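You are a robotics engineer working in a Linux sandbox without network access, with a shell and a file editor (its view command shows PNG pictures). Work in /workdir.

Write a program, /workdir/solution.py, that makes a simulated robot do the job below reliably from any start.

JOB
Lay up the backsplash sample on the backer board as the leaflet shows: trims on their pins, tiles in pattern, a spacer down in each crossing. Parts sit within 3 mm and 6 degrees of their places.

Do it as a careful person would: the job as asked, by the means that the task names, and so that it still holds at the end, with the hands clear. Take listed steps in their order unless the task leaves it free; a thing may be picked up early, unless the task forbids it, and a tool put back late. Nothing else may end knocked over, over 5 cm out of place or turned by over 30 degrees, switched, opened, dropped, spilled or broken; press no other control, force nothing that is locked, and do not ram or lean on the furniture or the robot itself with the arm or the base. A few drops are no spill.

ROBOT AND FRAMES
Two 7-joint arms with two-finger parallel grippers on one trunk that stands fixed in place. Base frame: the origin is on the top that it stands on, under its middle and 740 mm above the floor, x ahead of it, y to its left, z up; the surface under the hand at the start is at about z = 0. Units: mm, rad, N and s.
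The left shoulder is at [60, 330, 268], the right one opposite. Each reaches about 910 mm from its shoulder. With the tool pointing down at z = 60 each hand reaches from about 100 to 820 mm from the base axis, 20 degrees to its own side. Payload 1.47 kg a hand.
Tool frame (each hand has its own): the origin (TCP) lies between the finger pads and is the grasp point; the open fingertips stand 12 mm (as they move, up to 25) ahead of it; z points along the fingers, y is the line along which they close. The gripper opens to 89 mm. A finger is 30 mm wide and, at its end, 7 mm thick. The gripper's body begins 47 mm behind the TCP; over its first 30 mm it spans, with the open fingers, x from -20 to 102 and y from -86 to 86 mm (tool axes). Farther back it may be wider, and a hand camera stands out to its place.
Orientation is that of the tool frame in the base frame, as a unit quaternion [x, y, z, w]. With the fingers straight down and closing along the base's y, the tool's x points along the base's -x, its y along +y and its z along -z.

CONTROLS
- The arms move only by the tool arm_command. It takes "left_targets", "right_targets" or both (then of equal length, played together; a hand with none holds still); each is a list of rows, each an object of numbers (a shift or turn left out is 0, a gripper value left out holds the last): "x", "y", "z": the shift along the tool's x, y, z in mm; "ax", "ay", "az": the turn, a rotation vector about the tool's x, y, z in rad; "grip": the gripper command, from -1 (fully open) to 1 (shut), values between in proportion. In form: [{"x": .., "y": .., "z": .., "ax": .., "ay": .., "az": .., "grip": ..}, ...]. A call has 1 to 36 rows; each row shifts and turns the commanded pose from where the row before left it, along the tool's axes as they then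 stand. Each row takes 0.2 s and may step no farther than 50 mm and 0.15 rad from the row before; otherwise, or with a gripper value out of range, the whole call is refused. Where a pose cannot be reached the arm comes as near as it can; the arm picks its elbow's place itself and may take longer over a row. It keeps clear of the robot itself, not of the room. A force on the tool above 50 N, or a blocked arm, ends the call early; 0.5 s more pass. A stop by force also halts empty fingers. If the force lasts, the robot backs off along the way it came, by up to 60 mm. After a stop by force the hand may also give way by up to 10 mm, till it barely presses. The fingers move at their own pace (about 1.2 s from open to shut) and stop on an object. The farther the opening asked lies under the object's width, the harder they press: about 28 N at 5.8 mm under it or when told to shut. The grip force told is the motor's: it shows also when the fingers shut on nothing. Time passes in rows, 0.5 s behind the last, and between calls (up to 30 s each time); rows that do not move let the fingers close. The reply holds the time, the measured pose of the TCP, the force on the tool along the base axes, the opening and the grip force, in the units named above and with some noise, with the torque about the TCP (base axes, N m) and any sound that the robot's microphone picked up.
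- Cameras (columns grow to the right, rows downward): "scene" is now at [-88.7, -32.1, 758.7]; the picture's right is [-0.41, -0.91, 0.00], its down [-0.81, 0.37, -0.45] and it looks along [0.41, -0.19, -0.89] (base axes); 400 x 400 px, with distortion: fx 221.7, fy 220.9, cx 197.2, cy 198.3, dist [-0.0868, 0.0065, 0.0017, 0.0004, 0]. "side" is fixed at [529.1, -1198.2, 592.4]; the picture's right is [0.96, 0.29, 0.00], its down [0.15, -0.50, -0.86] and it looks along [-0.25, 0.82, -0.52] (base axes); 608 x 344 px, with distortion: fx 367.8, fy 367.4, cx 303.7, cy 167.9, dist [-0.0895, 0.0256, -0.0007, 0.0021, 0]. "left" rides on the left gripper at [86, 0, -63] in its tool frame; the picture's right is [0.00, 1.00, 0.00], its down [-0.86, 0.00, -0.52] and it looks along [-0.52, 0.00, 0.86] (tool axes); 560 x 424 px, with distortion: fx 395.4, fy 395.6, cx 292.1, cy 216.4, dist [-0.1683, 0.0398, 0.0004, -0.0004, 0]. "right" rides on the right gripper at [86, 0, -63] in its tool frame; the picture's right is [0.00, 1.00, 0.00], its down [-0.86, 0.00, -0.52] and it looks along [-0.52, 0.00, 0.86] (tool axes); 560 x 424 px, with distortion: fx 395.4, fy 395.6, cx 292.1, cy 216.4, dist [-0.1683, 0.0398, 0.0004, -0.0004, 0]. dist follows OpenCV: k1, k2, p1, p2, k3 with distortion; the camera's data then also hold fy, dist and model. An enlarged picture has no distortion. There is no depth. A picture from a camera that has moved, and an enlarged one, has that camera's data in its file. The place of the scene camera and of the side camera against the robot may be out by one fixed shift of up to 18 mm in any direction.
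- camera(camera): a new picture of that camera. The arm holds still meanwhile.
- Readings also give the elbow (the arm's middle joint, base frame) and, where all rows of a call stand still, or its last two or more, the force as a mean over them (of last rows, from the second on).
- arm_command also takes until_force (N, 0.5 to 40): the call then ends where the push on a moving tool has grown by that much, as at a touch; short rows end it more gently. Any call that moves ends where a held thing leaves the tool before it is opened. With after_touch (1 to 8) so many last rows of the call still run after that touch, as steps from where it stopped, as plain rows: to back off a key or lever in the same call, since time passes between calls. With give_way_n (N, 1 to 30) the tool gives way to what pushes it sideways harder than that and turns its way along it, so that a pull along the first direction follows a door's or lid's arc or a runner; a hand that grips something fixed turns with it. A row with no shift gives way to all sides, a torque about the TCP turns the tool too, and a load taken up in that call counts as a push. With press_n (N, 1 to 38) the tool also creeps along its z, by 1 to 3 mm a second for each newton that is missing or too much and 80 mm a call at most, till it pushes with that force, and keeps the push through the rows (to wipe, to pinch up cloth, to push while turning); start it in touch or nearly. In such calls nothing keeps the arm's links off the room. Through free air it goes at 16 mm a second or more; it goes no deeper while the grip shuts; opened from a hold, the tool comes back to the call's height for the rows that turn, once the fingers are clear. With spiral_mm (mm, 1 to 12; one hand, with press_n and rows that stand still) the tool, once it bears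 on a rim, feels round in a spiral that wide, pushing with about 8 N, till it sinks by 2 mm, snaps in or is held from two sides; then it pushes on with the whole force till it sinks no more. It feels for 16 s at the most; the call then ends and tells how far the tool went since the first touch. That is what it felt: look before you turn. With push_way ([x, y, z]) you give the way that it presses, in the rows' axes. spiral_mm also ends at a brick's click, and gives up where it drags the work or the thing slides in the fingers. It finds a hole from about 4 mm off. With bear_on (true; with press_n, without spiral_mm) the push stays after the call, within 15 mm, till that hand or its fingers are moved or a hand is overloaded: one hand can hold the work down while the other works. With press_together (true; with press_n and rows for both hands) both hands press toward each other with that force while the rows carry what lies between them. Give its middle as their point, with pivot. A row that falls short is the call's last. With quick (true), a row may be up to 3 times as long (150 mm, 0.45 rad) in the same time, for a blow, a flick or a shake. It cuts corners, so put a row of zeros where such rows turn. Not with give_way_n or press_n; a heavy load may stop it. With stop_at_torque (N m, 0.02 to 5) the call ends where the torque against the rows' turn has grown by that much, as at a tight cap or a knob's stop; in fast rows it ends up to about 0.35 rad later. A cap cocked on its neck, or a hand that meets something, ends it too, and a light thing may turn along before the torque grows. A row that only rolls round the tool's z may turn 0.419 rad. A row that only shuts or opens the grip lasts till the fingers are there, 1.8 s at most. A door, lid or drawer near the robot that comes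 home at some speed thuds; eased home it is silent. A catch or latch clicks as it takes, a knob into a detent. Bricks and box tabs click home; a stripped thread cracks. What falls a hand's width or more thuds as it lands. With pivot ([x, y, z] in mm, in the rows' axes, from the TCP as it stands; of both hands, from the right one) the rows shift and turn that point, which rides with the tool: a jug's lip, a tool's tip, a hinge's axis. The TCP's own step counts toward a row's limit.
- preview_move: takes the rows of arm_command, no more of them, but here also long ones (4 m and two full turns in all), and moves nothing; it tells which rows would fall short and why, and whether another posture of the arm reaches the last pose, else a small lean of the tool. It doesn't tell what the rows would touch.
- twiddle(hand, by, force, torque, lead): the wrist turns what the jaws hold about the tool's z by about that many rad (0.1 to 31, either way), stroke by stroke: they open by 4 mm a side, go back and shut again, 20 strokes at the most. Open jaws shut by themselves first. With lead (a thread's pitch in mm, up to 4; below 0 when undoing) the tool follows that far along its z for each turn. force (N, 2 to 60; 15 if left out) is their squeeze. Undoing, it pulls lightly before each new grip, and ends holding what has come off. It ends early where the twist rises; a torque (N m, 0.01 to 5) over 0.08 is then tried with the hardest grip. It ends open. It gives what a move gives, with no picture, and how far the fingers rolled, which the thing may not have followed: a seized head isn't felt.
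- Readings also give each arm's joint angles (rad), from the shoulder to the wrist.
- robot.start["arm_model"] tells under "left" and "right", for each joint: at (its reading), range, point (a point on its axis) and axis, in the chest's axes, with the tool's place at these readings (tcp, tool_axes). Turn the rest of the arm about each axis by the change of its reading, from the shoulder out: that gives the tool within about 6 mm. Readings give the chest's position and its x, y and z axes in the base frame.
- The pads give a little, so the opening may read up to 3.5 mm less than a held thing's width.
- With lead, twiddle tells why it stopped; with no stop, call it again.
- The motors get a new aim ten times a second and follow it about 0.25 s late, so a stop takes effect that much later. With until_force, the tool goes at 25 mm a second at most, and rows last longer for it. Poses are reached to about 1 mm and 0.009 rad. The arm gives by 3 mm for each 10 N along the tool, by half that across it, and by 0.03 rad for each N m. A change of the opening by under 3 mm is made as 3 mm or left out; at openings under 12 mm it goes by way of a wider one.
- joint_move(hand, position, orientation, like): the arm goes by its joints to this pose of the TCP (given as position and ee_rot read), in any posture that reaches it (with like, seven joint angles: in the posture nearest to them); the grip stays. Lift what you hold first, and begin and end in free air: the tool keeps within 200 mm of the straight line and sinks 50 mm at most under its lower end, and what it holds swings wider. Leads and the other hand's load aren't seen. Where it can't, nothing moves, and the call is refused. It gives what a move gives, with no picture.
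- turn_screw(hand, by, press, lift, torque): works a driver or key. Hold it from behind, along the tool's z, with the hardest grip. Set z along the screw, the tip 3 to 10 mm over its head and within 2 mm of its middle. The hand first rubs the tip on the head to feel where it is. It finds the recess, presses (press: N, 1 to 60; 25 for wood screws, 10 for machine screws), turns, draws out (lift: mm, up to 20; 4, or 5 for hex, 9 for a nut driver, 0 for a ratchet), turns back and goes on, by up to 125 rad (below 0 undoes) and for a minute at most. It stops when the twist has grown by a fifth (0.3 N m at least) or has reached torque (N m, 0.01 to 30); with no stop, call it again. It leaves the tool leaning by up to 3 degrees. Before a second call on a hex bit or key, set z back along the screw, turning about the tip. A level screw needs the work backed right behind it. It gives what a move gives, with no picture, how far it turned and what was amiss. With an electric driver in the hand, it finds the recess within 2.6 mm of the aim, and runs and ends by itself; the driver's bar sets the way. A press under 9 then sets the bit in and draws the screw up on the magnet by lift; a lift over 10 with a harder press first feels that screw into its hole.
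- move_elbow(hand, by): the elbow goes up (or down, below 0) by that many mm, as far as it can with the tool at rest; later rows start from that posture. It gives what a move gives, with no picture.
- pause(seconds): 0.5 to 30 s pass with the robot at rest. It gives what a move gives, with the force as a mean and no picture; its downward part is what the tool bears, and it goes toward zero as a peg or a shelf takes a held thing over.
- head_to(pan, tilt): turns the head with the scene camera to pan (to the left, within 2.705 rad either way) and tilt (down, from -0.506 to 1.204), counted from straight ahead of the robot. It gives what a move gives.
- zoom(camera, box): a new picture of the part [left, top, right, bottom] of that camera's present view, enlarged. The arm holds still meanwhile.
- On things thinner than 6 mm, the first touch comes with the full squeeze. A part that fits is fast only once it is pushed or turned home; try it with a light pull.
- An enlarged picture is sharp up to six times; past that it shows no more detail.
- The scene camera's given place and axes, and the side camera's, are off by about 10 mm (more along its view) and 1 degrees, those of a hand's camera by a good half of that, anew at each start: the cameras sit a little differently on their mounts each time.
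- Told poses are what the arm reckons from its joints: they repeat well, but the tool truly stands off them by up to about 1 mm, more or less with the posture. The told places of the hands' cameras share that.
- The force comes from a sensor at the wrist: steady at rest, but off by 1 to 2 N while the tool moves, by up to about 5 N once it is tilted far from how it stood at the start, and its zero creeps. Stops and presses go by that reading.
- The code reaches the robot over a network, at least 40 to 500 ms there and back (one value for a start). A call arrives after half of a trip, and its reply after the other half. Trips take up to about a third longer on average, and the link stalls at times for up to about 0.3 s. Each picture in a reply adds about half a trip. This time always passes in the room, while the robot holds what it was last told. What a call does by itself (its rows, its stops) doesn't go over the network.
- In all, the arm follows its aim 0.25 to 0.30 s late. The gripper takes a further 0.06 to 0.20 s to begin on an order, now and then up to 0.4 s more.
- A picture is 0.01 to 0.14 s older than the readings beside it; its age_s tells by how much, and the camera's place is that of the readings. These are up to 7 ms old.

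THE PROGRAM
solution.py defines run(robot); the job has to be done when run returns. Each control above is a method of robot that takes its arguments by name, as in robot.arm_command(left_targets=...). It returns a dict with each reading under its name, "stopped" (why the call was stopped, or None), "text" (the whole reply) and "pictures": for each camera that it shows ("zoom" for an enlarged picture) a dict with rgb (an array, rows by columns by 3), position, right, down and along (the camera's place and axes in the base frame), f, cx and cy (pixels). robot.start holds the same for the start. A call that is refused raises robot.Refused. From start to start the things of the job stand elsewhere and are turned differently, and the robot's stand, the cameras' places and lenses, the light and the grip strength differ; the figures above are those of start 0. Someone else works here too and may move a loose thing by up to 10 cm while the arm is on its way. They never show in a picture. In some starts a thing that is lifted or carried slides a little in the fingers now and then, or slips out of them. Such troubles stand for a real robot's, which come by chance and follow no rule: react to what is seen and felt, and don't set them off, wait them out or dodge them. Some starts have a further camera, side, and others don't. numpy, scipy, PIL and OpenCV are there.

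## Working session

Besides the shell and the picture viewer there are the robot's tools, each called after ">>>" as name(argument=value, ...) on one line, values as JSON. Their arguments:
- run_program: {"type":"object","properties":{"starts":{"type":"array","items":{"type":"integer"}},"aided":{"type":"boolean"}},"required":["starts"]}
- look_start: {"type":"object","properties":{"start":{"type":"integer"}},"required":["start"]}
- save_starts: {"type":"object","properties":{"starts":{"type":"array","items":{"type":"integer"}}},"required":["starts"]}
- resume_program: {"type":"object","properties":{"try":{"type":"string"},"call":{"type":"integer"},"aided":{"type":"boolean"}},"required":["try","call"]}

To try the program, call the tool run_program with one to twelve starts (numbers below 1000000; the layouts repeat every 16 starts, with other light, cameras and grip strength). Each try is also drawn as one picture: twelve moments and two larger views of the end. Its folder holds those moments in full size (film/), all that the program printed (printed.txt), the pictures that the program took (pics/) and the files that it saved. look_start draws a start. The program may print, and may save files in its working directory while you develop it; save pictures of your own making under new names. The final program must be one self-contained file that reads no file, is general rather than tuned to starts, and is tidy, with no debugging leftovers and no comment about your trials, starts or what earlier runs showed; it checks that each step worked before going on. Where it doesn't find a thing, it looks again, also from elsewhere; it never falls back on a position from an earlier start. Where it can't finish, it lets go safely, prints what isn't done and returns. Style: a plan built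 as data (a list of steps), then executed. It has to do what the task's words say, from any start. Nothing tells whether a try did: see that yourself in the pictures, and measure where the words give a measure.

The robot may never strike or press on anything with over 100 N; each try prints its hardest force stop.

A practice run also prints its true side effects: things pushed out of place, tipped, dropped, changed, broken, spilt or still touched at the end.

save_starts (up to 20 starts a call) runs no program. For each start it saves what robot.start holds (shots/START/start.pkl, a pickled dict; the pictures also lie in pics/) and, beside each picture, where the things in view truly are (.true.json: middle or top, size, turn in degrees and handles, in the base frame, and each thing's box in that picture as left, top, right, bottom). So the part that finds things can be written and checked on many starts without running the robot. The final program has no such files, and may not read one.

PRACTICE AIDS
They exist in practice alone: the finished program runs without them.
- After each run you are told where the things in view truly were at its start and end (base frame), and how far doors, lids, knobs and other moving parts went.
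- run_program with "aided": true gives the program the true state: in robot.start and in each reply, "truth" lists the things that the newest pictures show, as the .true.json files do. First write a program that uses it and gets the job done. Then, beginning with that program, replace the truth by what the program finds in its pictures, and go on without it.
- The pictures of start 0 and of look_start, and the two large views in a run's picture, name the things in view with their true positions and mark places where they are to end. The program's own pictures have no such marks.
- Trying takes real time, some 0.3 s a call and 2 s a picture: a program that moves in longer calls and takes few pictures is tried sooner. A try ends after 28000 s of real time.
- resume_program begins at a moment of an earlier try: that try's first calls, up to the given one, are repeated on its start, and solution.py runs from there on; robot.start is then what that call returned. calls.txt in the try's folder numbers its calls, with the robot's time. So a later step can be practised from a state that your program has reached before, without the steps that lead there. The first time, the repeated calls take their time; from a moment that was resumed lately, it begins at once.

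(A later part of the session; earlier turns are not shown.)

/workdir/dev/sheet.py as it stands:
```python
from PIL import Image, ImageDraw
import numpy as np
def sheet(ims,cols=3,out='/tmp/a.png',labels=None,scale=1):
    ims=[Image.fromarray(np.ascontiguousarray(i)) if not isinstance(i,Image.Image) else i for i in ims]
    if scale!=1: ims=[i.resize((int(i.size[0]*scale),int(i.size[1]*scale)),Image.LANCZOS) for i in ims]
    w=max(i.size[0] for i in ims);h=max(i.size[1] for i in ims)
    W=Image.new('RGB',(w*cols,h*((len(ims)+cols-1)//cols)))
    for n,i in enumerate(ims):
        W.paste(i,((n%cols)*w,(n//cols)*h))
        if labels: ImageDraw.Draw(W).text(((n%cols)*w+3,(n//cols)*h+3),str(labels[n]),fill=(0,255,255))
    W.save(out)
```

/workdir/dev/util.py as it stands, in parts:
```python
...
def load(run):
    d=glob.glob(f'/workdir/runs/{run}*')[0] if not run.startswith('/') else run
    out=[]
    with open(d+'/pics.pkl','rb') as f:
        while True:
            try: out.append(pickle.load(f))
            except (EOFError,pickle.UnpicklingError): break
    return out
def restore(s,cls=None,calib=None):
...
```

```bash
cd /workdir && cat src/p8*.py; cat dev/hook.py dev/job.py dev/drops.py; cat dev/L dev/S
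```

```text
# -------------------------------------------------------------------------------------- the job

ATTEMPTS = 10
ON_BOARD = spread(3, 3, 0.02, 0.01, 0.01, 3)
ALLOWED = 2.4               # the misfit at which a part no longer counts as laid
# Try by try: the misfit that a tile may keep, and how much farther the finger goes because it gives.
SLIDES = ((1.0, 0.4), (1.1, 0.9), (1.2, 0.9), (1.3, 1.4), (1.6, 1.8), (2.0, 2.2), (np.inf, 0))
# Openings, turns of the hand and costs: a tile is pushed by the back of a finger, or by the sides of both.
PUSHES = ((14, (0, PI), 0), (0, (0, PI), 1), *((opening, (-PI / 2, PI / 2), 3) for opening in (72, 52, 32)))
PECKS = ((0, 0), (0, 0), (1, 0), (-1, 0), (0, 1), (0, -1), (1, 1), (-1, -1), (1, -1), (-1, 1))


class Job(Handler):
    """Lays the parts on the board and checks them there."""

    def target(self, step):
        """Where the step's part is to be set down, in the board's frame."""
        if step.kind is not SPACER:
            return pose(y=step.lead) @ step.place
        corners = np.vstack([apply(at, lattice(*((-half, half) for half in laid.kind.body.half[:2]), (0,)))
                             for laid, at in self.laid.items() if laid.lead])
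        nearest = np.sort(corners[np.argsort(norm(corners - step.place[:3, 3]))[:4]], axis=0)
        return pose(*nearest[1:3].mean(axis=0))         # the middle of what the four tiles leave open

    def line_up(self, place):
        """The tool pose that puts the held part at the place, from pictures that show part and board."""
        arm, kind = self.held.arm, self.held.part.kind
        for _ in range(3):
            picture = arm.picture()
            at = self.in_hand(picture)
            board = self.register(picture, [kind.body.at(at)])
            seen = inverse(board) @ at
            seen = level(seen) if tilt(seen) < 0.035 else seen
            board = level(board)
            goal = board @ place @ pose(yaw=self.held.turn) @ inverse(seen) @ inverse(board) @ picture.tool
            if tilt(goal) > 0.36 or apart(goal, picture.tool) > 40:
                raise Setback(f"the {kind.name} has slid too far in the fingers")
            if alike(raised(goal, HOVER_HEIGHT), picture.tool, 3, 2):
                break
            arm.go(raised(goal, HOVER_HEIGHT))
        return goal

    def seat(self, step, place):
        """Lower the held part till it is down, starting afresh whenever it lands on something."""
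        arm = self.held.arm
        inward = -2.5 * np.sign(step.x) * (step.lead > 0)        # keeps a tile off the trim beside it
        for x, y in PECKS:
            goal = self.line_up(place)
            start = pose(*self.board[:2, :2] @ (x + inward, y), HOVER_HEIGHT - 3) @ goal
            arm.go_exactly(start)
            short = arm.feel_down(HOVER_HEIGHT, 4 if step.lead else 7)
            self.check_hold()
            if short < 7:
                break
            arm.go(raised(arm.aim, 5), raised(goal, HOVER_HEIGHT))
        else:
            raise Setback(f"the {step.kind.name} does not go down")
        if step.lead:
            arm.go_exactly(at_height(goal, arm.tool[2, 3] + 0.5))

    def fit_on_board(self, picture, kind, at, board, but=None):
        """Fit a part near a pose in the board's frame, minding what stands in front of it."""
        solids = [BATTEN.at(board), *(step.kind.body.at(board @ laid) for step, laid in self.laid.items() if step is not but),
                  *(part.solid for part in self.loose if apart(part.at, board @ at) > 10)]
        solids = [solid.grown(1.5) for solid in solids] + self.screens()
        fits = []
        for x, y in ((0, 0), (6, 0), (-6, 0), (0, 6), (0, -6)):
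            fits.append(picture.fit(kind.model, board @ pose(x, y) @ at_height(at, BOARD_TOP), ON_BOARD, 4, solids))
            if fits[0].support > 0.85:
                break
        return max(fits, key=lambda fit: fit.merit - 4 * (fit is not fits[0]))

    def gauge(self, picture, part, pinning=0):
        """Measure a part that lies on the board.  Gives its pose in the board's frame, and that frame."""
        board = self.register(picture)
        fit = self.fit_on_board(picture, part.kind, inverse(self.board) @ part.at, board)
        if fit.support < 0.55 or fit.pinning < pinning:
            raise Setback(f"the {part.kind.name} does not lie where it was put")
        at = at_height(level(inverse(board) @ fit.at), BOARD_TOP)
        part.at = self.board @ at
        return at, level(board)

    def close_view(self, step):
        """A picture from straight over a part's inner end, where its height does not distort the measure."""
        routes, half = [], step.kind.body.half[0] * (step.lead > 0)
        for end in (-np.sign(step.x),) if step.x else (-1, 1):
            for yaw, back, cost in ((PI * (end < 0), 68, 0), (PI / 2, 45, 2), (-PI / 2, 45, 2)):
                tool = self.board @ pose(step.x + half * end, step.y, 78, yaw) @ pose(-back) @ FINGERS_DOWN
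                routes.append(Route([tool], self.active.opening, cost + self.variety * self.chance.random()))
        route = self.enter(routes)
        if route is None:
            raise Setback(f"there is no view of the {step.name}")
        return route.arm.picture()

    def push_home(self, step, part, at, board):
        """Square a tile and close its joint by pushing it from behind.  Tells whether there was room for that."""
        def tool(y, lift, opening, turn):
            y += step.kind.width / 2 + (FINGER_WIDTH / 2 if turn % PI else opening / 2 + FINGER_THICKNESS)
            z = BOARD_TOP + 3 + lift + fingertip(opening)
            return at_height(board @ pose(at[0, 3], y, 0, turn), z) @ FINGERS_DOWN

        way = ((at[1, 3] + 5, 20), (at[1, 3] + 5, 0), (step.y + 3, 0))
        route = self.enter([Route([tool(y, lift, opening, turn) for y, lift in way], opening, cost, part=part)
                            for opening, turns, cost in PUSHES for turn in turns])
        if route is None:
            return False
        arm = route.arm
        if arm.feel_down(20, 5) > 2:
            raise Setback("a finger met something on its way down")
        arm.follow([route.stops[2]], step=3, until_force=6)
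        left = 2
        for _ in range(5):
            part.at = self.board @ pose(at[0, 3], step.y + left, BOARD_TOP)
            left = self.gauge(arm.picture(), part)[0][1, 3] - step.y
            if left < 0.5:
                break
            arm.follow([pose(*self.board[:2, 1] * -0.9 * left) @ arm.aim], step=2, until_force=6)
            left *= 0.2
        part.at = self.board @ pose(at[0, 3], step.y + left, BOARD_TOP)
        back = pose(*self.board[:2, 1] * 3) @ arm.aim
        arm.go(back, raised(back, 35))
        return True

    def true_up(self, step, part):
        """Slide a tile under a fingertip till it measures right.  Gives its last measure."""
        is_outermost = not any(other.x == step.x and other.y > step.y for other in self.laid)
        for tolerance, overshoot in SLIDES:
            at, board = self.gauge(self.close_view(step), part, pinning=5)
            if self.misfit(step, at) < tolerance:
                return at
            if at[1, 3] - step.y > 4 and self.push_home(step, part, at, board):
                continue
            askew = abs(wrap(heading(at))) > 0.02
            lead = 7.5 * (askew and is_outermost and overshoot < 1.5)       # drawn out, it can be squared again
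            points = lattice((-36, 36) if askew and not lead else (0,), (0,), (0,))
            errors = apply(step.place, points + (0, lead, 0)) - apply(at, points)
            worst = norm(errors).argmax()
            shift = self.board[:2, :2] @ (errors + overshoot * unit(errors))[worst, :2]
            route = self.enter(self.drag_routes(part, shift, self.touches(part, points[worst, :1], DRAG_LEANS)))
            if route is None:
                return at
            self.drag(route)

    @staticmethod
    def misfit(step, at):
        """How far a part is off its place: the larger of its shift in mm and its turn in degrees."""
        turn = np.degrees(wrap(heading(at) - step.yaw, step.kind.symmetry))
        if step.kind is SPACER:         # the tiles hold it more closely than it can be measured
            return max(apart(at, step.place) / 1.6, abs(turn) / 2.5)
        return max(apart(at, step.place), abs(turn))

    def is_set_down(self, step, part):
        """Whether the part lies flat on the board at the step's place, or square and straight in front of it."""
        at = inverse(self.board) @ part.at
        lead = np.clip(at[1, 3] - step.y, 0, 2 * step.lead)
        return (part.kind is step.kind and abs(at[2, 3] - BOARD_TOP) < 2 and tilt(at) < 0.02
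                and self.misfit(step, pose(y=-lead) @ at) < (7 if step.lead else 3.5))

    def finish(self, step, part, picture):
        """Measure a part that is set down and bring a tile home; then it counts as laid."""
        part.at = turned_like(part.at, self.board @ step.place, step.kind.symmetry)
        at, board = self.gauge(picture, part)
        if step.lead and self.is_set_down(step, part) and not self.is_locked(step):
            if at[1, 3] - step.y > 5:
                self.push_home(step, part, at, board)
            at = self.true_up(step, part)
        if self.misfit(step, at) > ALLOWED:
            raise Setback(f"the {step.name} is off its place")
        self.loose.remove(part)
        self.laid[step] = at

    def lay(self, step):
        for part in self.loose:
            if self.variety < 3 and self.is_set_down(step, part):
                self.finish(step, part, self.close_view(step))
                return
        place = self.target(step)
        self.fetch(step.kind, self.board @ place)
        self.seat(step, place)
        part = Part(step.kind, self.board @ place)
        self.let_go(part)
        self.finish(step, part, self.active.picture())

    def is_locked(self, step):
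        """Whether a spacer holds the step's tile, and hides its end."""
        return step.lead and any(other.kind is SPACER and abs(other.x - step.x) < 60 and abs(other.y - step.y) < 35
                                 for other in self.laid)

    def doubtful_steps(self):
        """The steps whose parts look shifted in some picture of the whole board, and right in none."""
        self.viewpoints, doubted, cleared = [], set(), set()
        for picture in self.sweep(apply(self.board, [at[:3, 3] for at in self.laid.values()]), 170, most=4):
            board = self.register(picture)
            self.note(picture)
            for step, at in self.laid.items():
                fit = self.fit_on_board(picture, step.kind, at, board, but=step)
                shifted = self.misfit(step, inverse(board) @ fit.at) > max(2.2, self.misfit(step, at) + 0.7)
                if fit.support < 0.4 or shifted and not self.is_locked(step):
                    doubted.update([step] * (fit.match.in_view > 30))
                elif fit.hits > 20 and (fit.pinning > 3 or self.is_locked(step)):
                    cleared.add(step)
        return [step for step in PLAN if step in doubted - cleared]

    def look_over(self):
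        """Check what is laid and not covered.  A tile that has shifted is slid back."""
        try:
            steps = self.doubtful_steps()
        except Setback:
            self.refind_board()
            steps = self.doubtful_steps()
        for step in steps:
            part = Part(step.kind, self.board @ self.laid[step])
            over_it = apply(part.at, step.kind.footprint(0, step.kind.height + 3))
            if all(other.solid.distance(over_it).min() > 4 for other in self.loose):
                del self.laid[step]
                self.loose.append(part)
                self.finish(step, part, self.close_view(step))

    def empty_hand(self):
        """Let go of whatever is held, at a safe place, and lift the hand."""
        if self.still_holds():
            self.put_back()
        self.held = None
        if self.active is not None:
            self.withdraw(self.active)

    def recover(self, step):
        """After a setback: free the hand, check the board and find the part for the step again."""
        near = self.active.tool[:3, 3]
        self.empty_hand()
        self.search([step.kind], near)
        if self.laid:
            self.look_over()

    def work(self):
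        """Do the first open step of the plan till none is left, trying each again after setbacks."""
        setbacks, troubled = dict.fromkeys(PLAN, 0), False
        while self.open_steps():
            step = self.open_steps()[0]
            self.variety = setbacks[step] // 2 * 2.0
            try:
                if not self.is_surveyed:
                    self.survey()
                elif troubled:
                    self.recover(step)
                else:
                    self.lay(step)
                    if setbacks[step]:          # what fell may have moved or hidden other parts
                        self.search(KINDS)
                    if step.then_check:
                        self.look_over()
                    self.snags = []
                troubled = False
            except Setback:
                setbacks[step] += 1
                if setbacks[step] == ATTEMPTS:
                    raise
                troubled = True

    def stand_clear(self):
        try:
            self.empty_hand()
        except Setback as setback:
            print(f"While letting go: {setback}.")
        if self.active is not None:
            self.park(self.active)


def run(robot):
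    job = Job(robot)
    try:
        job.work()
    except Setback as setback:
        print(f"Stopped: {setback}.")
    job.stand_clear()
    missing = [step.name for step in job.open_steps()]
    print("Not done: " + "; ".join(missing) if missing else "The sample is laid up.")


# ---- development hooks (not part of the final program)
import pickle as _pickle, time as _time, traceback as _tb, functools as _ft
np.set_printoptions(precision=2, suppress=True, linewidth=220)
_LOG = open('log.txt', 'w', buffering=1)
_S = dict(t=0, n=0, job=None, calls=0)
def _log(*a):
    print(f"[{_S['t']:6.1f} c{_S['calls']}]", *a, file=_LOG)
def _p(T):
    if T is None: return 'None'
    u = np.degrees(untwist(inverse(level(T)) @ T @ (FINGERS_DOWN if T[2, 2] < 0 else np.eye(4)))[3:5])
    return f"({T[0,3]:.1f},{T[1,3]:.1f},{T[2,3]:.1f} y{np.degrees(heading(T)):.1f}" + (f" tilt{u[0]:.1f},{u[1]:.1f})" if np.abs(u).max() > 0.45 else ")")
class _Robot:
    def __init__(s, r): s._r = r; s.start = r.start; s.Refused = r.Refused
    def __getattr__(s, name):
        f = getattr(s._r, name)
        def call(**kw):
            _S['calls'] += 1
            try: r = f(**kw)
            except s.Refused as e:
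                _log('REFUSED', name, str(e)[:250]); raise
            _S['t'] = r.get('t', _S['t'])
            if name == 'preview_move':
                if 'fall short' in r['text']: _log('PREVIEW', r['text'][:400].replace('\n', ' '))
            elif name in ('camera', 'zoom'): _S['last'] = r
            else:
                h = kw.get('hand') or ('left' if 'left_targets' in kw else 'right')
                T = frame_of(r[h + '_position'], Rotation.from_quat(r[h + '_ee_rot']).as_matrix().T)
                extra = {k: v for k, v in kw.items() if k in ('until_force', 'press_n', 'spiral_mm')}
                if name == 'joint_move': extra = 'dq %.2f' % np.abs(np.array(kw['like']) - r[h + '_joint angles']).max()
                snd = [l for l in r['text'].split('\n') if any(w in l.lower() for w in ('sound', 'thud', 'click', 'crack', 'heard'))]
                _log('   .', name[:5], h[0], len(kw.get(h + '_targets', [])), _p(T), 'w', r[h + '_width'], 'F', r[h + '_ft_force'], 'q', np.round(r[h + '_joint angles'], 2).tolist(), extra or '', ('STOP ' + str(r['stopped'])) if r['stopped'] else '', snd or '')
            return r
        return call
def _wrap(cls, name, show):
    f = getattr(cls, name)
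    @_ft.wraps(f)
    def g(self, *a, **k):
        t = _time.process_time()
        r = f(self, *a, **k)
        try:
            m = show(self, r, *a, **k)
            if m is not None: _log(name, m, '[cpu %.2f]' % (_time.process_time() - t))
        except Exception as e: _log(name, 'logfail', repr(e))
        return r
    setattr(cls, name, g)
def _save_picture(arm, pic):
    _S['n'] += 1; pic.n = _S['n']; j = _S['job']
    shot = dict(_S['last']['pictures'][arm.side]); ok, png = cv2.imencode('.png', shot.pop('rgb'))
    state = dict(n=pic.n, t=_S['t'], side=arm.side, shot=shot, png=png, tool=arm.tool, opening=arm.opening, mount=arm.mount, grey=arm.grey, armboard=arm.board, angles=arm.angles,
                 board=j.board, leaflet=j.leaflet, loose=[(p.kind.name, p.at, p.seen_from) for p in j.loose], laid={s.name: a for s, a in j.laid.items()}, truth=_S['last'].get('truth'), worktop=j.worktop and j.worktop.points)
    with open('pics.pkl', 'ab') as f: _pickle.dump(state, f)
    return f"#{pic.n} {arm.side}"
_wrap(Arm, 'picture', _save_picture)
_wrap(Bench, 'spot_board', lambda s, r, pic: f"#{pic.n} {_p(r[0])} {r[1]:.2f}")
_wrap(Bench, 'fit_board', lambda s, r, pic, guess, *a, **k: f"#{pic.n} hits {r.hits}/{r.match.in_view} pin{r.pinning} d {untwist(inverse(pic.tool) @ r.at @ inverse(guess) @ pic.tool) * (1, 1, 1, 57.3, 57.3, 57.3)}")
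_wrap(Bench, 'calibrate', lambda s, r, arm, views: f"{arm.side} {untwist(arm.mount) * (1, 1, 1, 57.3, 57.3, 57.3)} board {_p(arm.board)} res {[round(float(np.median(np.abs(p.errors(m, arm.board)))), 2) for p, m in views]}")
_wrap(Bench, 'find_leaflet', lambda s, r, arm, pics: _p(inverse(s.board) @ s.leaflet))
_wrap(Bench, 'note', lambda s, r, pic, w=None: (f'wanted {_p(w.at)} ' if w else '') + f"#{pic.n} " + ' '.join(f"{k.name[:5]}:{sum(p.kind is k for p in s.loose)}" for k in KINDS))
_wrap(Bench, 'survey', lambda s, r: '\n' + '\n'.join(f"        {p.kind.name} {_p(p.at)} from {p.seen_from:.0f}" for p in s.loose))
_wrap(Mover, 'enter', lambda s, r, routes: f"{len(routes)} routes -> " + (f"{r.arm.side} cost {r.cost:.1f} " + ' '.join(_p(t) for t in r.stops) if r else 'NONE'))
_wrap(Mover, 'travel', lambda s, r, arm, q, goal: None if r else f"FAILED {arm.side} {_p(goal)} {q}")
_init = Bench.__init__
def _init2(self, robot):
    _S['job'] = self; _init(self, robot)
Bench.__init__ = _init2
_sb = Setback.__init__
def _sb2(self, *a):
    _sb(self, *a); _log('SETBACK', *a)
Setback.__init__ = _sb2
def _truth(j, kindname=None, near=None):
    t = _S['last'].get('truth')
    if not t or near is None: return ''
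    b = [x for x in t if x['name'] != 'backer board']
    if not b: return ''
    x = min(b, key=lambda x: norm(np.array(x['centre'][:2]) - near[:2, 3]))
    return f" TRUE {x['centre']} y{x['yaw']} t{x['tilt']}"
def _fit(f): return f"{f.hits}/{f.match.in_view} pin{f.pinning}"
_pf = Picture.fit
def _pf2(self, *a, **k):
    r = _pf(self, *a, **k); _S.setdefault('fits', []).append(r); _S['fits'] = _S['fits'][-50:]; return r
Picture.fit = _pf2
def _best(at): return next((_fit(f) for f in _S['fits'][::-1] if f.at is at), _fit(_S['fits'][-1]))
_wrap(Handler, 'in_hand', lambda s, r, pic: f"#{pic.n} hold {_p(s.held.hold)} {_best(r)}")
_wrap(Handler, 'pick_up', lambda s, r, route: f"{route.part.kind.name} {_p(route.part.at)} hold {_p(route.hold)} w {route.arm.opening}" + _truth(s, near=route.part.at))
_wrap(Job, 'line_up', lambda s, r, place: f"goal {_p(r)} from {_p(s.held.arm.tool)}")
_wrap(Arm, 'feel_down', lambda s, r, by, force, **k: f"by {by:.1f} short {r:.1f}")
_wrap(Job, 'gauge', lambda s, r, pic, part, **k: f"#{pic.n} {part.kind.name} {_p(r[0])} {_fit(_S['fits'][-1])}" + _truth(s, near=part.at))
_wrap(Handler, 'move_aside', lambda s, r, *a: f"-> {r}")
_drag = Handler.drag
def _drag2(route):
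    _log('drag', route.part.kind.name, (route.stops[2] - route.stops[1])[:2, 3] @ _S['job'].board[:2, :2], _p(route.stops[1])); _drag(route)
Handler.drag = staticmethod(_drag2)
_wrap(Handler, 'drag_clear', lambda s, r, *a: f"-> {r}")
_wrap(Job, 'lay', lambda s, r, step: f"===== {step.name}: {_p(s.laid[step])} misfit {s.misfit(step, s.laid[step]):.2f}")
_wrap(Job, 'doubtful_steps', lambda s, r: f"DOUBT {[x.name for x in r]}")
_wrap(Bench, 'refind_board', lambda s, r: f"REFOUND {_p(s.board)}")
_wrap(Job, 'finish', lambda s, r, step, *a: f"----- {step.name}")
_wrap(Bench, 'measure', lambda s, r, pic, kind, guess, known: f"ODD #{pic.n} {r.kind.name} {_p(r.at)}" if r and (r.kind.fallen_from or tilt(r.at) > 0.02 or r.at[2, 3] > 1 and not known) else None)
_run = run
def run(robot):
    try: _run(_Robot(robot))
    except Exception: _log(_tb.format_exc()); print(_tb.format_exc()[-600:])
    print(_S['t'], _S['n'], 'cpu %.0f' % _time.process_time(), 'setbacks', open('log.txt').read().count('SETBACK'))


_carry = Handler.carry
def _carry2(self):
    rng = _S.setdefault('rng', np.random.default_rng(int(abs(self.board[0, 3]) * 1000)))
    route = self.held
    if rng.random() < (0.2 if route.part.kind.is_spacer else 0.33) and not route.part.kind.fallen_from:
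        path = [*route.legs[LIFT], *route.legs[CARRY], *route.legs[HOVER]]
        k = min(int(len(path) * rng.random() ** 0.4 * 1.08), len(path) - 1)
        route.arm.go(*path[:k + 1]); _log('INJECT drop', route.part.kind.name, _p(inverse(self.board) @ route.arm.tool))
        route.arm.set_opening(route.part.kind.width + 10); route.arm.set_opening(route.part.kind.width - 7)
        self.check_hold()
        raise Setback('dropped, but still held')
    _carry(self)
Handler.carry = _carry2
#!/bin/bash
# usage: L run [from-time] [to-time] ; hides plain calls unless V=1
f=$(ls -d /workdir/runs/$1*|head -1)/log.txt
awk -v a=${2:-0} -v b=${3:-99999} '{t=substr($0,2,6)+0; if($0~/^\[/) on=(t>=a&&t<=b); if(on) print}' $f | { if [ -z "$V" ]; then grep -v '^\[[^]]*\]    \. ' ; else cat; fi; } | sed -e 's/ \[cpu 0\.[0-9]*\]//' -e 's/ q \[[^]]*\]//' -e 's/  */ /g' | cut -c1-${W:-170}
#!/bin/bash
# S from to : run sim on two cores
m=$(( ($1+$2)/2 )); cd /workdir
(timeout ${T:-560} python3 dev/sim.py $1 $m > /tmp/s0.txt 2>&1 & timeout ${T:-560} python3 dev/sim.py $m $2 > /tmp/s1.txt 2>&1; wait); cat /tmp/s0.txt /tmp/s1.txt
```

```bash
cd /workdir && ls runs | tail -12; W=200 dev/L 030_start306 1000 1230 | grep -av "fit_board" | head -120
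```

```text
028_start240
029_start240
030_start304
030_start305
030_start306
030_start307
030_start308
030_start309
030_start310
030_start311
034_start307
035_start307
[1001.9 c705] enter 250 routes -> right cost -12.0 (290.8,-41.1,200.0 y90.0)
[1001.9 c706] picture #161 right
[1001.9 c706] note #161 green:0 white:0 blue :0 trim:0 space:0
[1004.8 c707] enter 246 routes -> right cost -11.4 (231.4,56.3,315.0 y90.0)
[1004.8 c708] picture #162 right
[1004.8 c708] note #162 green:0 white:0 blue :0 trim:0 space:1
[1008.1 c709] enter 250 routes -> right cost -12.0 (330.2,-206.9,170.0 y0.0)
[1008.1 c710] picture #163 right
[1008.1 c710] measure ODD #163 fallen spacer (103.5,-232.1,0.0 y29.3)
[1008.1 c710] note #163 green:0 white:0 blue :0 trim:0 space:1
[1013.1 c711] enter 250 routes -> right cost -12.0 (287.6,-168.6,170.0 y150.0)
[1013.1 c712] picture #164 right
[1013.1 c712] note #164 green:0 white:0 blue :0 trim:0 space:1
[1015.7 c713] enter 249 routes -> right cost -11.6 (325.9,-245.3,170.0 y150.0)
[1015.7 c714] picture #165 right
[1015.7 c714] note #165 green:0 white:0 blue :0 trim:0 space:1
[1018.6 c715] enter 250 routes -> right cost -12.0 (369.7,-136.6,170.0 y180.0)
[1018.6 c716] picture #166 right
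[1018.6 c716] note #166 green:0 white:0 blue :0 trim:0 space:1
[1018.6 c716] doubtful_steps DOUBT [] [cpu 3.21]
[1018.6 c716] enter 192 routes -> NONE
[1018.6 c716] move_aside -> False
[1023.6 c719] enter 8 routes -> right cost 6.0 (111.7,-227.5,115.8 y-150.7 tilt0.0,-43.0) (111.7,-227.5,55.8 y-150.7 tilt0.0,-43.0) (151.0,-205.5,55.8 y-150.7 tilt0.0,-43.0)
[1023.6 c720] picture #167 right
[1023.6 c720] SETBACK the spacer is not where it was
[1026.6 c721] enter 218 routes -> right cost -10.8 (88.0,-164.6,200.0 y180.0)
[1026.6 c722] picture #168 right
[1026.6 c722] note #168 green:0 white:0 blue :0 trim:0 space:1
[1030.9 c723] enter 250 routes -> right cost -12.0 (330.2,-206.9,170.0 y0.0)
[1030.9 c724] picture #169 right
[1030.9 c724] note #169 green:0 white:0 blue :0 trim:0 space:1
[1035.8 c725] enter 250 routes -> right cost -12.0 (287.6,-168.6,170.0 y150.0)
[1035.8 c726] picture #170 right
[1035.8 c726] note #170 green:0 white:0 blue :0 trim:0 space:1
[1038.4 c727] enter 249 routes -> right cost -11.6 (325.9,-245.3,170.0 y150.0)
[1038.4 c728] picture #171 right
[1038.4 c728] note #171 green:0 white:0 blue :0 trim:0 space:1
[1041.2 c729] enter 250 routes -> right cost -12.0 (369.7,-136.6,170.0 y180.0)
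[1041.2 c730] picture #172 right
[1041.2 c730] note #172 green:0 white:0 blue :0 trim:0 space:1
[1041.2 c730] doubtful_steps DOUBT [] [cpu 2.96]
[1061.7 c738] enter 192 routes -> left cost 10.3 (112.8,-224.7,100.0 y77.7 tilt-0.0,12.6) (112.8,-224.7,38.9 y77.7 tilt-0.0,12.6) (112.8,-224.7,83.9 y77.7 tilt-0.0,12.6) (359.6,-260.8,83.9 y44.2 tilt-
[1061.7 c739] picture #173 left
[1061.7 c739] note wanted (111.3,-230.5,0.0 y32.8) #173 green:0 white:0 blue :0 trim:0 space:1
[1063.6 c741] enter 192 routes -> left cost 10.2 (112.5,-225.0,100.0 y77.8 tilt0.0,12.6) (112.5,-225.0,38.9 y77.8 tilt0.0,12.6) (112.5,-225.0,83.9 y77.8 tilt0.0,12.6) (359.6,-260.8,83.9 y44.2 tilt-0.0
[1064.9 c743] picture #174 left
[1064.9 c743] note wanted (111.7,-230.0,0.0 y32.1) #174 green:0 white:0 blue :0 trim:0 space:1
[1068.3 c744] feel_down by 28.0 short -0.0
[1070.4 c745] pick_up spacer (111.7,-230.0,0.0 y32.1) hold (3.9,3.9,39.2 y45.0 tilt0.0,12.6) w 14.0
[1081.2 c749] picture #175 left
[1081.2 c749] in_hand #175 hold (3.2,4.2,39.2 y45.2 tilt-0.0,12.6) 50/52 pin35
[1081.2 c749] line_up goal (358.4,-263.8,50.8 y43.8 tilt-0.0,12.4) from (359.3,-261.0,65.7 y44.2 tilt-0.0,12.4)
[1084.3 c751] feel_down by 15.0 short 12.8
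[1085.5 c753] picture #176 left
[1085.5 c753] in_hand #176 hold (2.5,3.3,37.9 y44.4 tilt-0.0,12.6) 51/51 pin35
[1085.5 c753] line_up goal (357.6,-264.4,49.7 y42.9 tilt-0.1,12.4) from (358.6,-264.0,65.3 y43.7 tilt-0.1,12.4)
[1088.5 c755] feel_down by 15.0 short 13.9
[1089.7 c757] picture #177 left
[1089.7 c757] in_hand #177 hold (1.8,3.0,37.9 y44.3 tilt-0.0,12.6) 52/52 pin36
[1089.7 c757] line_up goal (357.0,-265.0,49.6 y42.8 tilt-0.2,12.4) from (357.3,-264.9,64.5 y42.9 tilt-0.2,12.4)
[1092.7 c759] feel_down by 15.0 short 13.9
[1093.9 c761] picture #178 left
[1093.9 c761] in_hand #178 hold (2.8,3.9,39.2 y44.8 tilt-0.0,12.6) 50/51 pin35
[1093.9 c761] line_up goal (358.1,-263.7,50.7 y43.4 tilt-0.2,12.4) from (356.8,-265.3,64.8 y42.9 tilt-0.2,12.4)
[1098.0 c764] feel_down by 15.0 short 12.7
[1099.2 c766] picture #179 left
[1099.2 c766] in_hand #179 hold (2.9,3.9,39.2 y44.9 tilt-0.0,12.6) 49/50 pin35
[1099.2 c766] line_up goal (358.1,-263.9,51.0 y43.4 tilt-0.2,12.4) from (357.0,-263.7,66.4 y43.4 tilt-0.2,12.4)
[1103.2 c769] feel_down by 15.0 short 12.5
[1104.4 c771] picture #180 left
[1104.4 c771] in_hand #180 hold (3.4,4.1,39.2 y44.9 tilt-0.0,12.6) 48/51 pin33
[1104.4 c771] line_up goal (358.6,-263.9,50.9 y43.4 tilt-0.2,12.4) from (358.1,-264.2,65.8 y43.4 tilt-0.2,12.4)
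[1107.5 c773] feel_down by 15.0 short 12.4
[1108.7 c775] picture #181 left
[1108.7 c775] in_hand #181 hold (3.3,4.4,39.2 y44.5 tilt-0.0,12.6) 49/52 pin34
[1108.7 c775] line_up goal (358.4,-263.8,50.9 y43.0 tilt-0.2,12.4) from (358.6,-264.1,65.8 y43.4 tilt-0.2,12.4)
[1111.8 c777] feel_down by 15.0 short 12.6
[1113.0 c779] picture #182 left
[1113.0 c779] in_hand #182 hold (3.1,4.0,39.2 y44.0 tilt-0.0,12.6) 50/52 pin36
[1113.0 c779] line_up goal (358.4,-263.9,50.8 y42.5 tilt-0.2,12.4) from (358.7,-263.9,65.9 y42.9 tilt-0.2,12.4)
[1116.8 c782] feel_down by 15.0 short 12.5
[1118.0 c784] picture #183 left
[1118.0 c784] in_hand #183 hold (2.5,3.6,37.9 y42.6 tilt-0.0,12.6) 62/63 pin47
[1118.0 c784] line_up goal (357.6,-264.1,49.8 y41.1 tilt-0.1,12.4) from (357.8,-263.3,65.5 y42.4 tilt-0.1,12.4)
[1121.0 c786] feel_down by 15.0 short 13.4
[1122.2 c788] picture #184 left
[1122.2 c788] in_hand #184 hold (1.7,3.5,37.9 y42.0 tilt-0.0,12.6) 61/63 pin46
[1122.2 c788] line_up goal (357.1,-261.6,49.9 y40.7 tilt-0.2,12.5) from (357.2,-263.7,64.6 y41.2 tilt-0.2,12.5)
[1124.9 c790] feel_down by 15.0 short 13.2
[1126.1 c791] SETBACK the spacer does not go down
[1139.5 c794] feel_down by 50.0 short 4.9
[1152.5 c800] enter 250 routes -> left cost -12.0 (291.9,-206.9,170.0 y180.0)
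[1152.5 c801] picture #185 left
[1152.5 c801] note #185 green:0 white:0 blue :0 trim:0 space:1
[1155.0 c802] enter 241 routes -> left cost -11.4 (215.2,-206.9,170.0 y180.0)
[1155.0 c803] picture #186 left
[1155.0 c803] note #186 green:0 white:0 blue :0 trim:0 space:1
[1157.5 c804] enter 250 routes -> left cost -12.0 (178.0,-98.3,170.0 y150.0)
[1157.5 c805] picture #187 left
[1157.5 c805] note #187 green:0 white:0 blue :0 trim:0 space:1
[1157.5 c805] doubtful_steps DOUBT [] [cpu 2.40]
[1167.3 c808] enter 192 routes -> left cost 10.4 (111.6,-224.5,100.0 y77.7 tilt0.0,12.6) (111.6,-224.5,38.9 y77.7 tilt0.0,12.6) (111.6,-224.5,83.9 y77.7 tilt0.0,12.6) (359.6,-260.8,83.9 y44.2 tilt-0.0
[1167.3 c809] picture #188 left
[1167.3 c809] note wanted (111.4,-230.4,0.0 y32.6) #188 green:0 white:0 blue :0 trim:0 space:1
[1169.2 c811] enter 192 routes -> left cost 10.3 (112.6,-225.0,100.0 y77.6 tilt0.0,12.6) (112.6,-225.0,38.9 y77.6 tilt0.0,12.6) (112.6,-225.0,83.9 y77.6 tilt0.0,12.6) (359.6,-260.8,83.9 y44.2 tilt-0.0
[1170.4 c813] picture #189 left
[1170.4 c813] note wanted (111.0,-230.6,0.0 y32.9) #189 green:0 white:0 blue :0 trim:0 space:1
[1173.7 c814] feel_down by 28.0 short -0.2
[1175.7 c815] pick_up spacer (111.0,-230.6,0.0 y32.9) hold (3.9,3.9,39.7 y45.0 tilt-0.0,12.6) w 14.0
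[1186.5 c819] picture #190 left
[1186.5 c819] in_hand #190 hold (3.6,4.3,39.7 y44.9 tilt-0.0,12.6) 50/52 pin35
[1187.9 c821] picture #191 left
[1187.9 c821] in_hand #191 hold (3.4,4.1,39.7 y44.2 tilt-0.0,12.6) 51/53 pin36
[1187.9 c821] line_up goal (358.5,-263.8,51.4 y42.7 tilt-0.2,12.4) from (359.4,-263.6,66.3 y43.7 tilt-0.2,12.4)
[1192.0 c824] feel_down by 15.0 short 12.8
[1193.2 c826] picture #192 left
[1193.2 c826] in_hand #192 hold (3.4,4.6,39.7 y44.7 tilt-0.0,12.6) 49/52 pin35
[1193.2 c826] line_up goal (358.7,-263.7,51.3 y43.3 tilt-0.1,12.5) from (359.1,-263.7,66.2 y42.9 tilt-0.1,12.5)
[1196.3 c828] feel_down by 15.0 short 12.5
[1197.5 c830] picture #193 left
```

```bash
cd /workdir && W=200 dev/L 030_start306 1197 1260 | grep -av "fit_board" | head -40; cat dev/show.py dev/util.py
```

```text
[1197.5 c830] picture #193 left
[1197.5 c830] in_hand #193 hold (3.4,4.8,39.7 y44.2 tilt-0.0,12.6) 48/52 pin34
[1197.5 c830] line_up goal (358.8,-263.4,51.4 y42.7 tilt-0.2,12.5) from (358.6,-263.7,66.1 y43.6 tilt-0.2,12.5)
[1200.5 c832] feel_down by 15.0 short 12.5
[1201.7 c834] picture #194 left
[1201.7 c834] in_hand #194 hold (3.8,4.7,39.7 y43.9 tilt-0.0,12.6) 48/52 pin33
[1203.2 c836] picture #195 left
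[1203.2 c836] in_hand #195 hold (3.7,4.9,39.7 y44.3 tilt-0.0,12.6) 51/52 pin36
[1203.2 c836] line_up goal (359.0,-263.4,51.4 y42.8 tilt-0.2,12.6) from (359.1,-260.5,66.8 y42.9 tilt-0.2,12.6)
[1207.2 c839] feel_down by 15.0 short 12.0
[1208.4 c841] picture #196 left
[1208.4 c841] in_hand #196 hold (3.3,4.5,39.7 y43.4 tilt-0.0,12.6) 49/52 pin35
[1208.4 c841] line_up goal (359.0,-261.6,51.7 y42.1 tilt-0.3,12.4) from (359.3,-262.6,66.6 y43.0 tilt-0.3,12.4)
[1211.9 c843] feel_down by 15.0 short 3.2
[1215.2 c846] picture #197 left
[1215.2 c846] gauge #197 spacer (54.9,50.1,12.0 y-0.3) 34/59 pin30
[1215.2 c846] finish ----- right spacer over row 3
[1215.2 c846] lay ===== right spacer over row 3: (54.9,50.1,12.0 y-0.3) misfit 0.63 [cpu 1.23]
[1217.7 c847] enter 250 routes -> left cost -12.0 (330.2,-206.9,170.0 y0.0)
[1217.7 c848] picture #198 left
[1217.7 c848] note #198 green:0 white:0 blue :0 trim:0 space:0
[1220.2 c849] enter 250 routes -> left cost -10.6 (402.6,-206.9,170.0 y0.0)
[1220.2 c850] picture #199 left
[1220.2 c850] note #199 green:0 white:0 blue :0 trim:0 space:0
[1222.9 c851] enter 249 routes -> left cost -12.0 (325.9,-283.6,170.0 y-30.0)
[1222.9 c852] picture #200 left
[1222.9 c852] note #200 green:0 white:0 blue :0 trim:0 space:0
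[1222.9 c852] doubtful_steps DOUBT ['right trim'] [cpu 2.04]
[1235.4 c856] enter 3 routes -> right cost 0.6 (306.2,-447.1,78.0 y89.2)
[1235.4 c857] picture #201 right
[1235.4 c857] gauge #201 trim (169.4,3.4,12.0 y89.7) 120/126 pin57
[1235.4 c857] finish ----- right trim
import sys; sys.path.insert(0,'/workdir/dev')
from util import *
# usage: show.py run:n run:n ... ; draws known loose parts
ims=[];lab=[];C={}
for a in sys.argv[1:]:
    run,n=a.split(':'); run=run if '_' in run else glob.glob(f'/workdir/runs/*_start{run}')[-1].split('/')[-1]
    if run not in C: C[run]={s['n']:s for s in load(run)}
    for k in n.split(','):
        b,pic=restore(C[run][int(k)]); nxt=C[run].get(int(k)+1,C[run][int(k)]); K={x.name:x for x in (*KINDS,*FALLEN.values())}
        items=[(K[nm].body.at(at),(255,0,255)) for nm,at,_ in nxt['loose']]+[(s,(0,255,255)) for s in b.tall[2:]]
        ims.append(draw(pic,items)); lab.append(f'{run[-3:]} #{k}')
sheet(ims,cols=min(3,len(ims)),out='/tmp/v.png',labels=lab)
import sys,pickle,time,json,glob; sys.path[:0]=['/workdir','/workdir/dev']
from main import *
import main
from sheet import sheet
np.set_printoptions(precision=2,suppress=True,linewidth=220)
def P(T):
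    if T is None: return 'None'
    return f"({T[0,3]:.1f},{T[1,3]:.1f},{T[2,3]:.1f} y{np.degrees(heading(T)):.1f})"
class FakeRobot:
    def __init__(s,n): s.start=pickle.load(open(f'/workdir/shots/{n}/start.pkl','rb'))
def draw(pic,items,scale=1.0,base=None):
    im=cv2.resize(pic.rgb,None,fx=scale,fy=scale,interpolation=cv2.INTER_CUBIC) if base is None else base
    for it,col in items:
        if isinstance(it,Solid):
            sk=outline(it,(0,0,0),2); f=np.einsum('nfk,nk->nf',sk[:,2:4],pic.eye-sk[:,0])>0
            px=pic.pixels(sk[f[:,0]!=f[:,1],0])
        elif isinstance(it,Fit):
            for p in it.match.pixels: cv2.circle(im,tuple(np.rint(((p+.5)*scale-.5)*4).astype(int)),3,(255,255,0),-1,cv2.LINE_AA,2)
            px=pic.pixels(apply(it.at,it.match.points))
        else: px=pic.pixels(it)
        for p in px: cv2.circle(im,tuple(np.rint(((p+.5)*scale-.5)*4).astype(int)),3,col,-1,cv2.LINE_AA,2)
    return im
def load(run):
    d=glob.glob(f'/workdir/runs/{run}*')[0] if not run.startswith('/') else run
    out=[]
    with open(d+'/pics.pkl','rb') as f:
        while True:
            try: out.append(pickle.load(f))
            except (EOFError,pickle.UnpicklingError): break
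    return out
def restore(s,cls=None,calib=None):
    b=(cls or getattr(main,'Job',Bench))(FakeRobot(0))
    arm=b.arms[s['side']=='right']
    c=calib or s
    arm.tool,arm.opening,arm.mount,arm.grey,arm.board=s['tool'],s['opening'],c['mount'],c['grey'],c['armboard']
    arm.aim=arm.tool; arm.angles=s['angles']
    b.board,b.leaflet=c['board'],c['leaflet']
    if b.leaflet is not None: b.tall+=[CARD.at(b.leaflet),CARD_FOOT.at(b.leaflet)]
    if b.board is not None:
        b.cells=apply(b.board,lattice(np.arange(-600,601,40),np.arange(-440,441,40),(0,))); b.is_table=np.zeros(len(b.cells),bool)
    K={k.name:k for k in (*KINDS,*FALLEN.values())}; S={t.name:t for t in PLAN}
    S.update({f'row {t.name[-1]}, {t.name[:-9]}':t for t in PLAN})
    b.loose=[Part(K[n],at,d) for n,at,d in s['loose']]; b.laid={S[n]:at for n,at in s['laid'].items()}
    if s.get('worktop') is not None: b.add_to_worktop(s['worktop'])
    elif b.leaflet is not None:
        b.add_to_worktop(b.board_points(b.board))
        for p in b.loose: b.add_to_worktop(apply(p.at,p.kind.footprint(0)))
    b.active=arm; b.is_surveyed=bool(b.laid) or s["n"]>19
    pic=Picture(dict(s['shot'],rgb=cv2.imdecode(s['png'],1)),arm); pic.n=s['n']
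    return b,pic
```

```bash
cd /workdir && export OMP_NUM_THREADS=1 && cat > /tmp/a.py <<'E'
import sys; sys.path.insert(0,'/workdir/dev')
from util import *
S={s['n']:s for s in load('030_start306')}
ims=[];lab=[]
for n in (175,183,196,197):
    b,pic=restore(S[n])
    im=cv2.resize(pic.rgb[150:400,170:420],None,fx=3,fy=3,interpolation=cv2.INTER_CUBIC)
    ims.append(im); lab.append(str(n))
sheet(ims,cols=2,out='/tmp/v.png',labels=lab)
E
python3 /tmp/a.py
```

```text
(no output)
```

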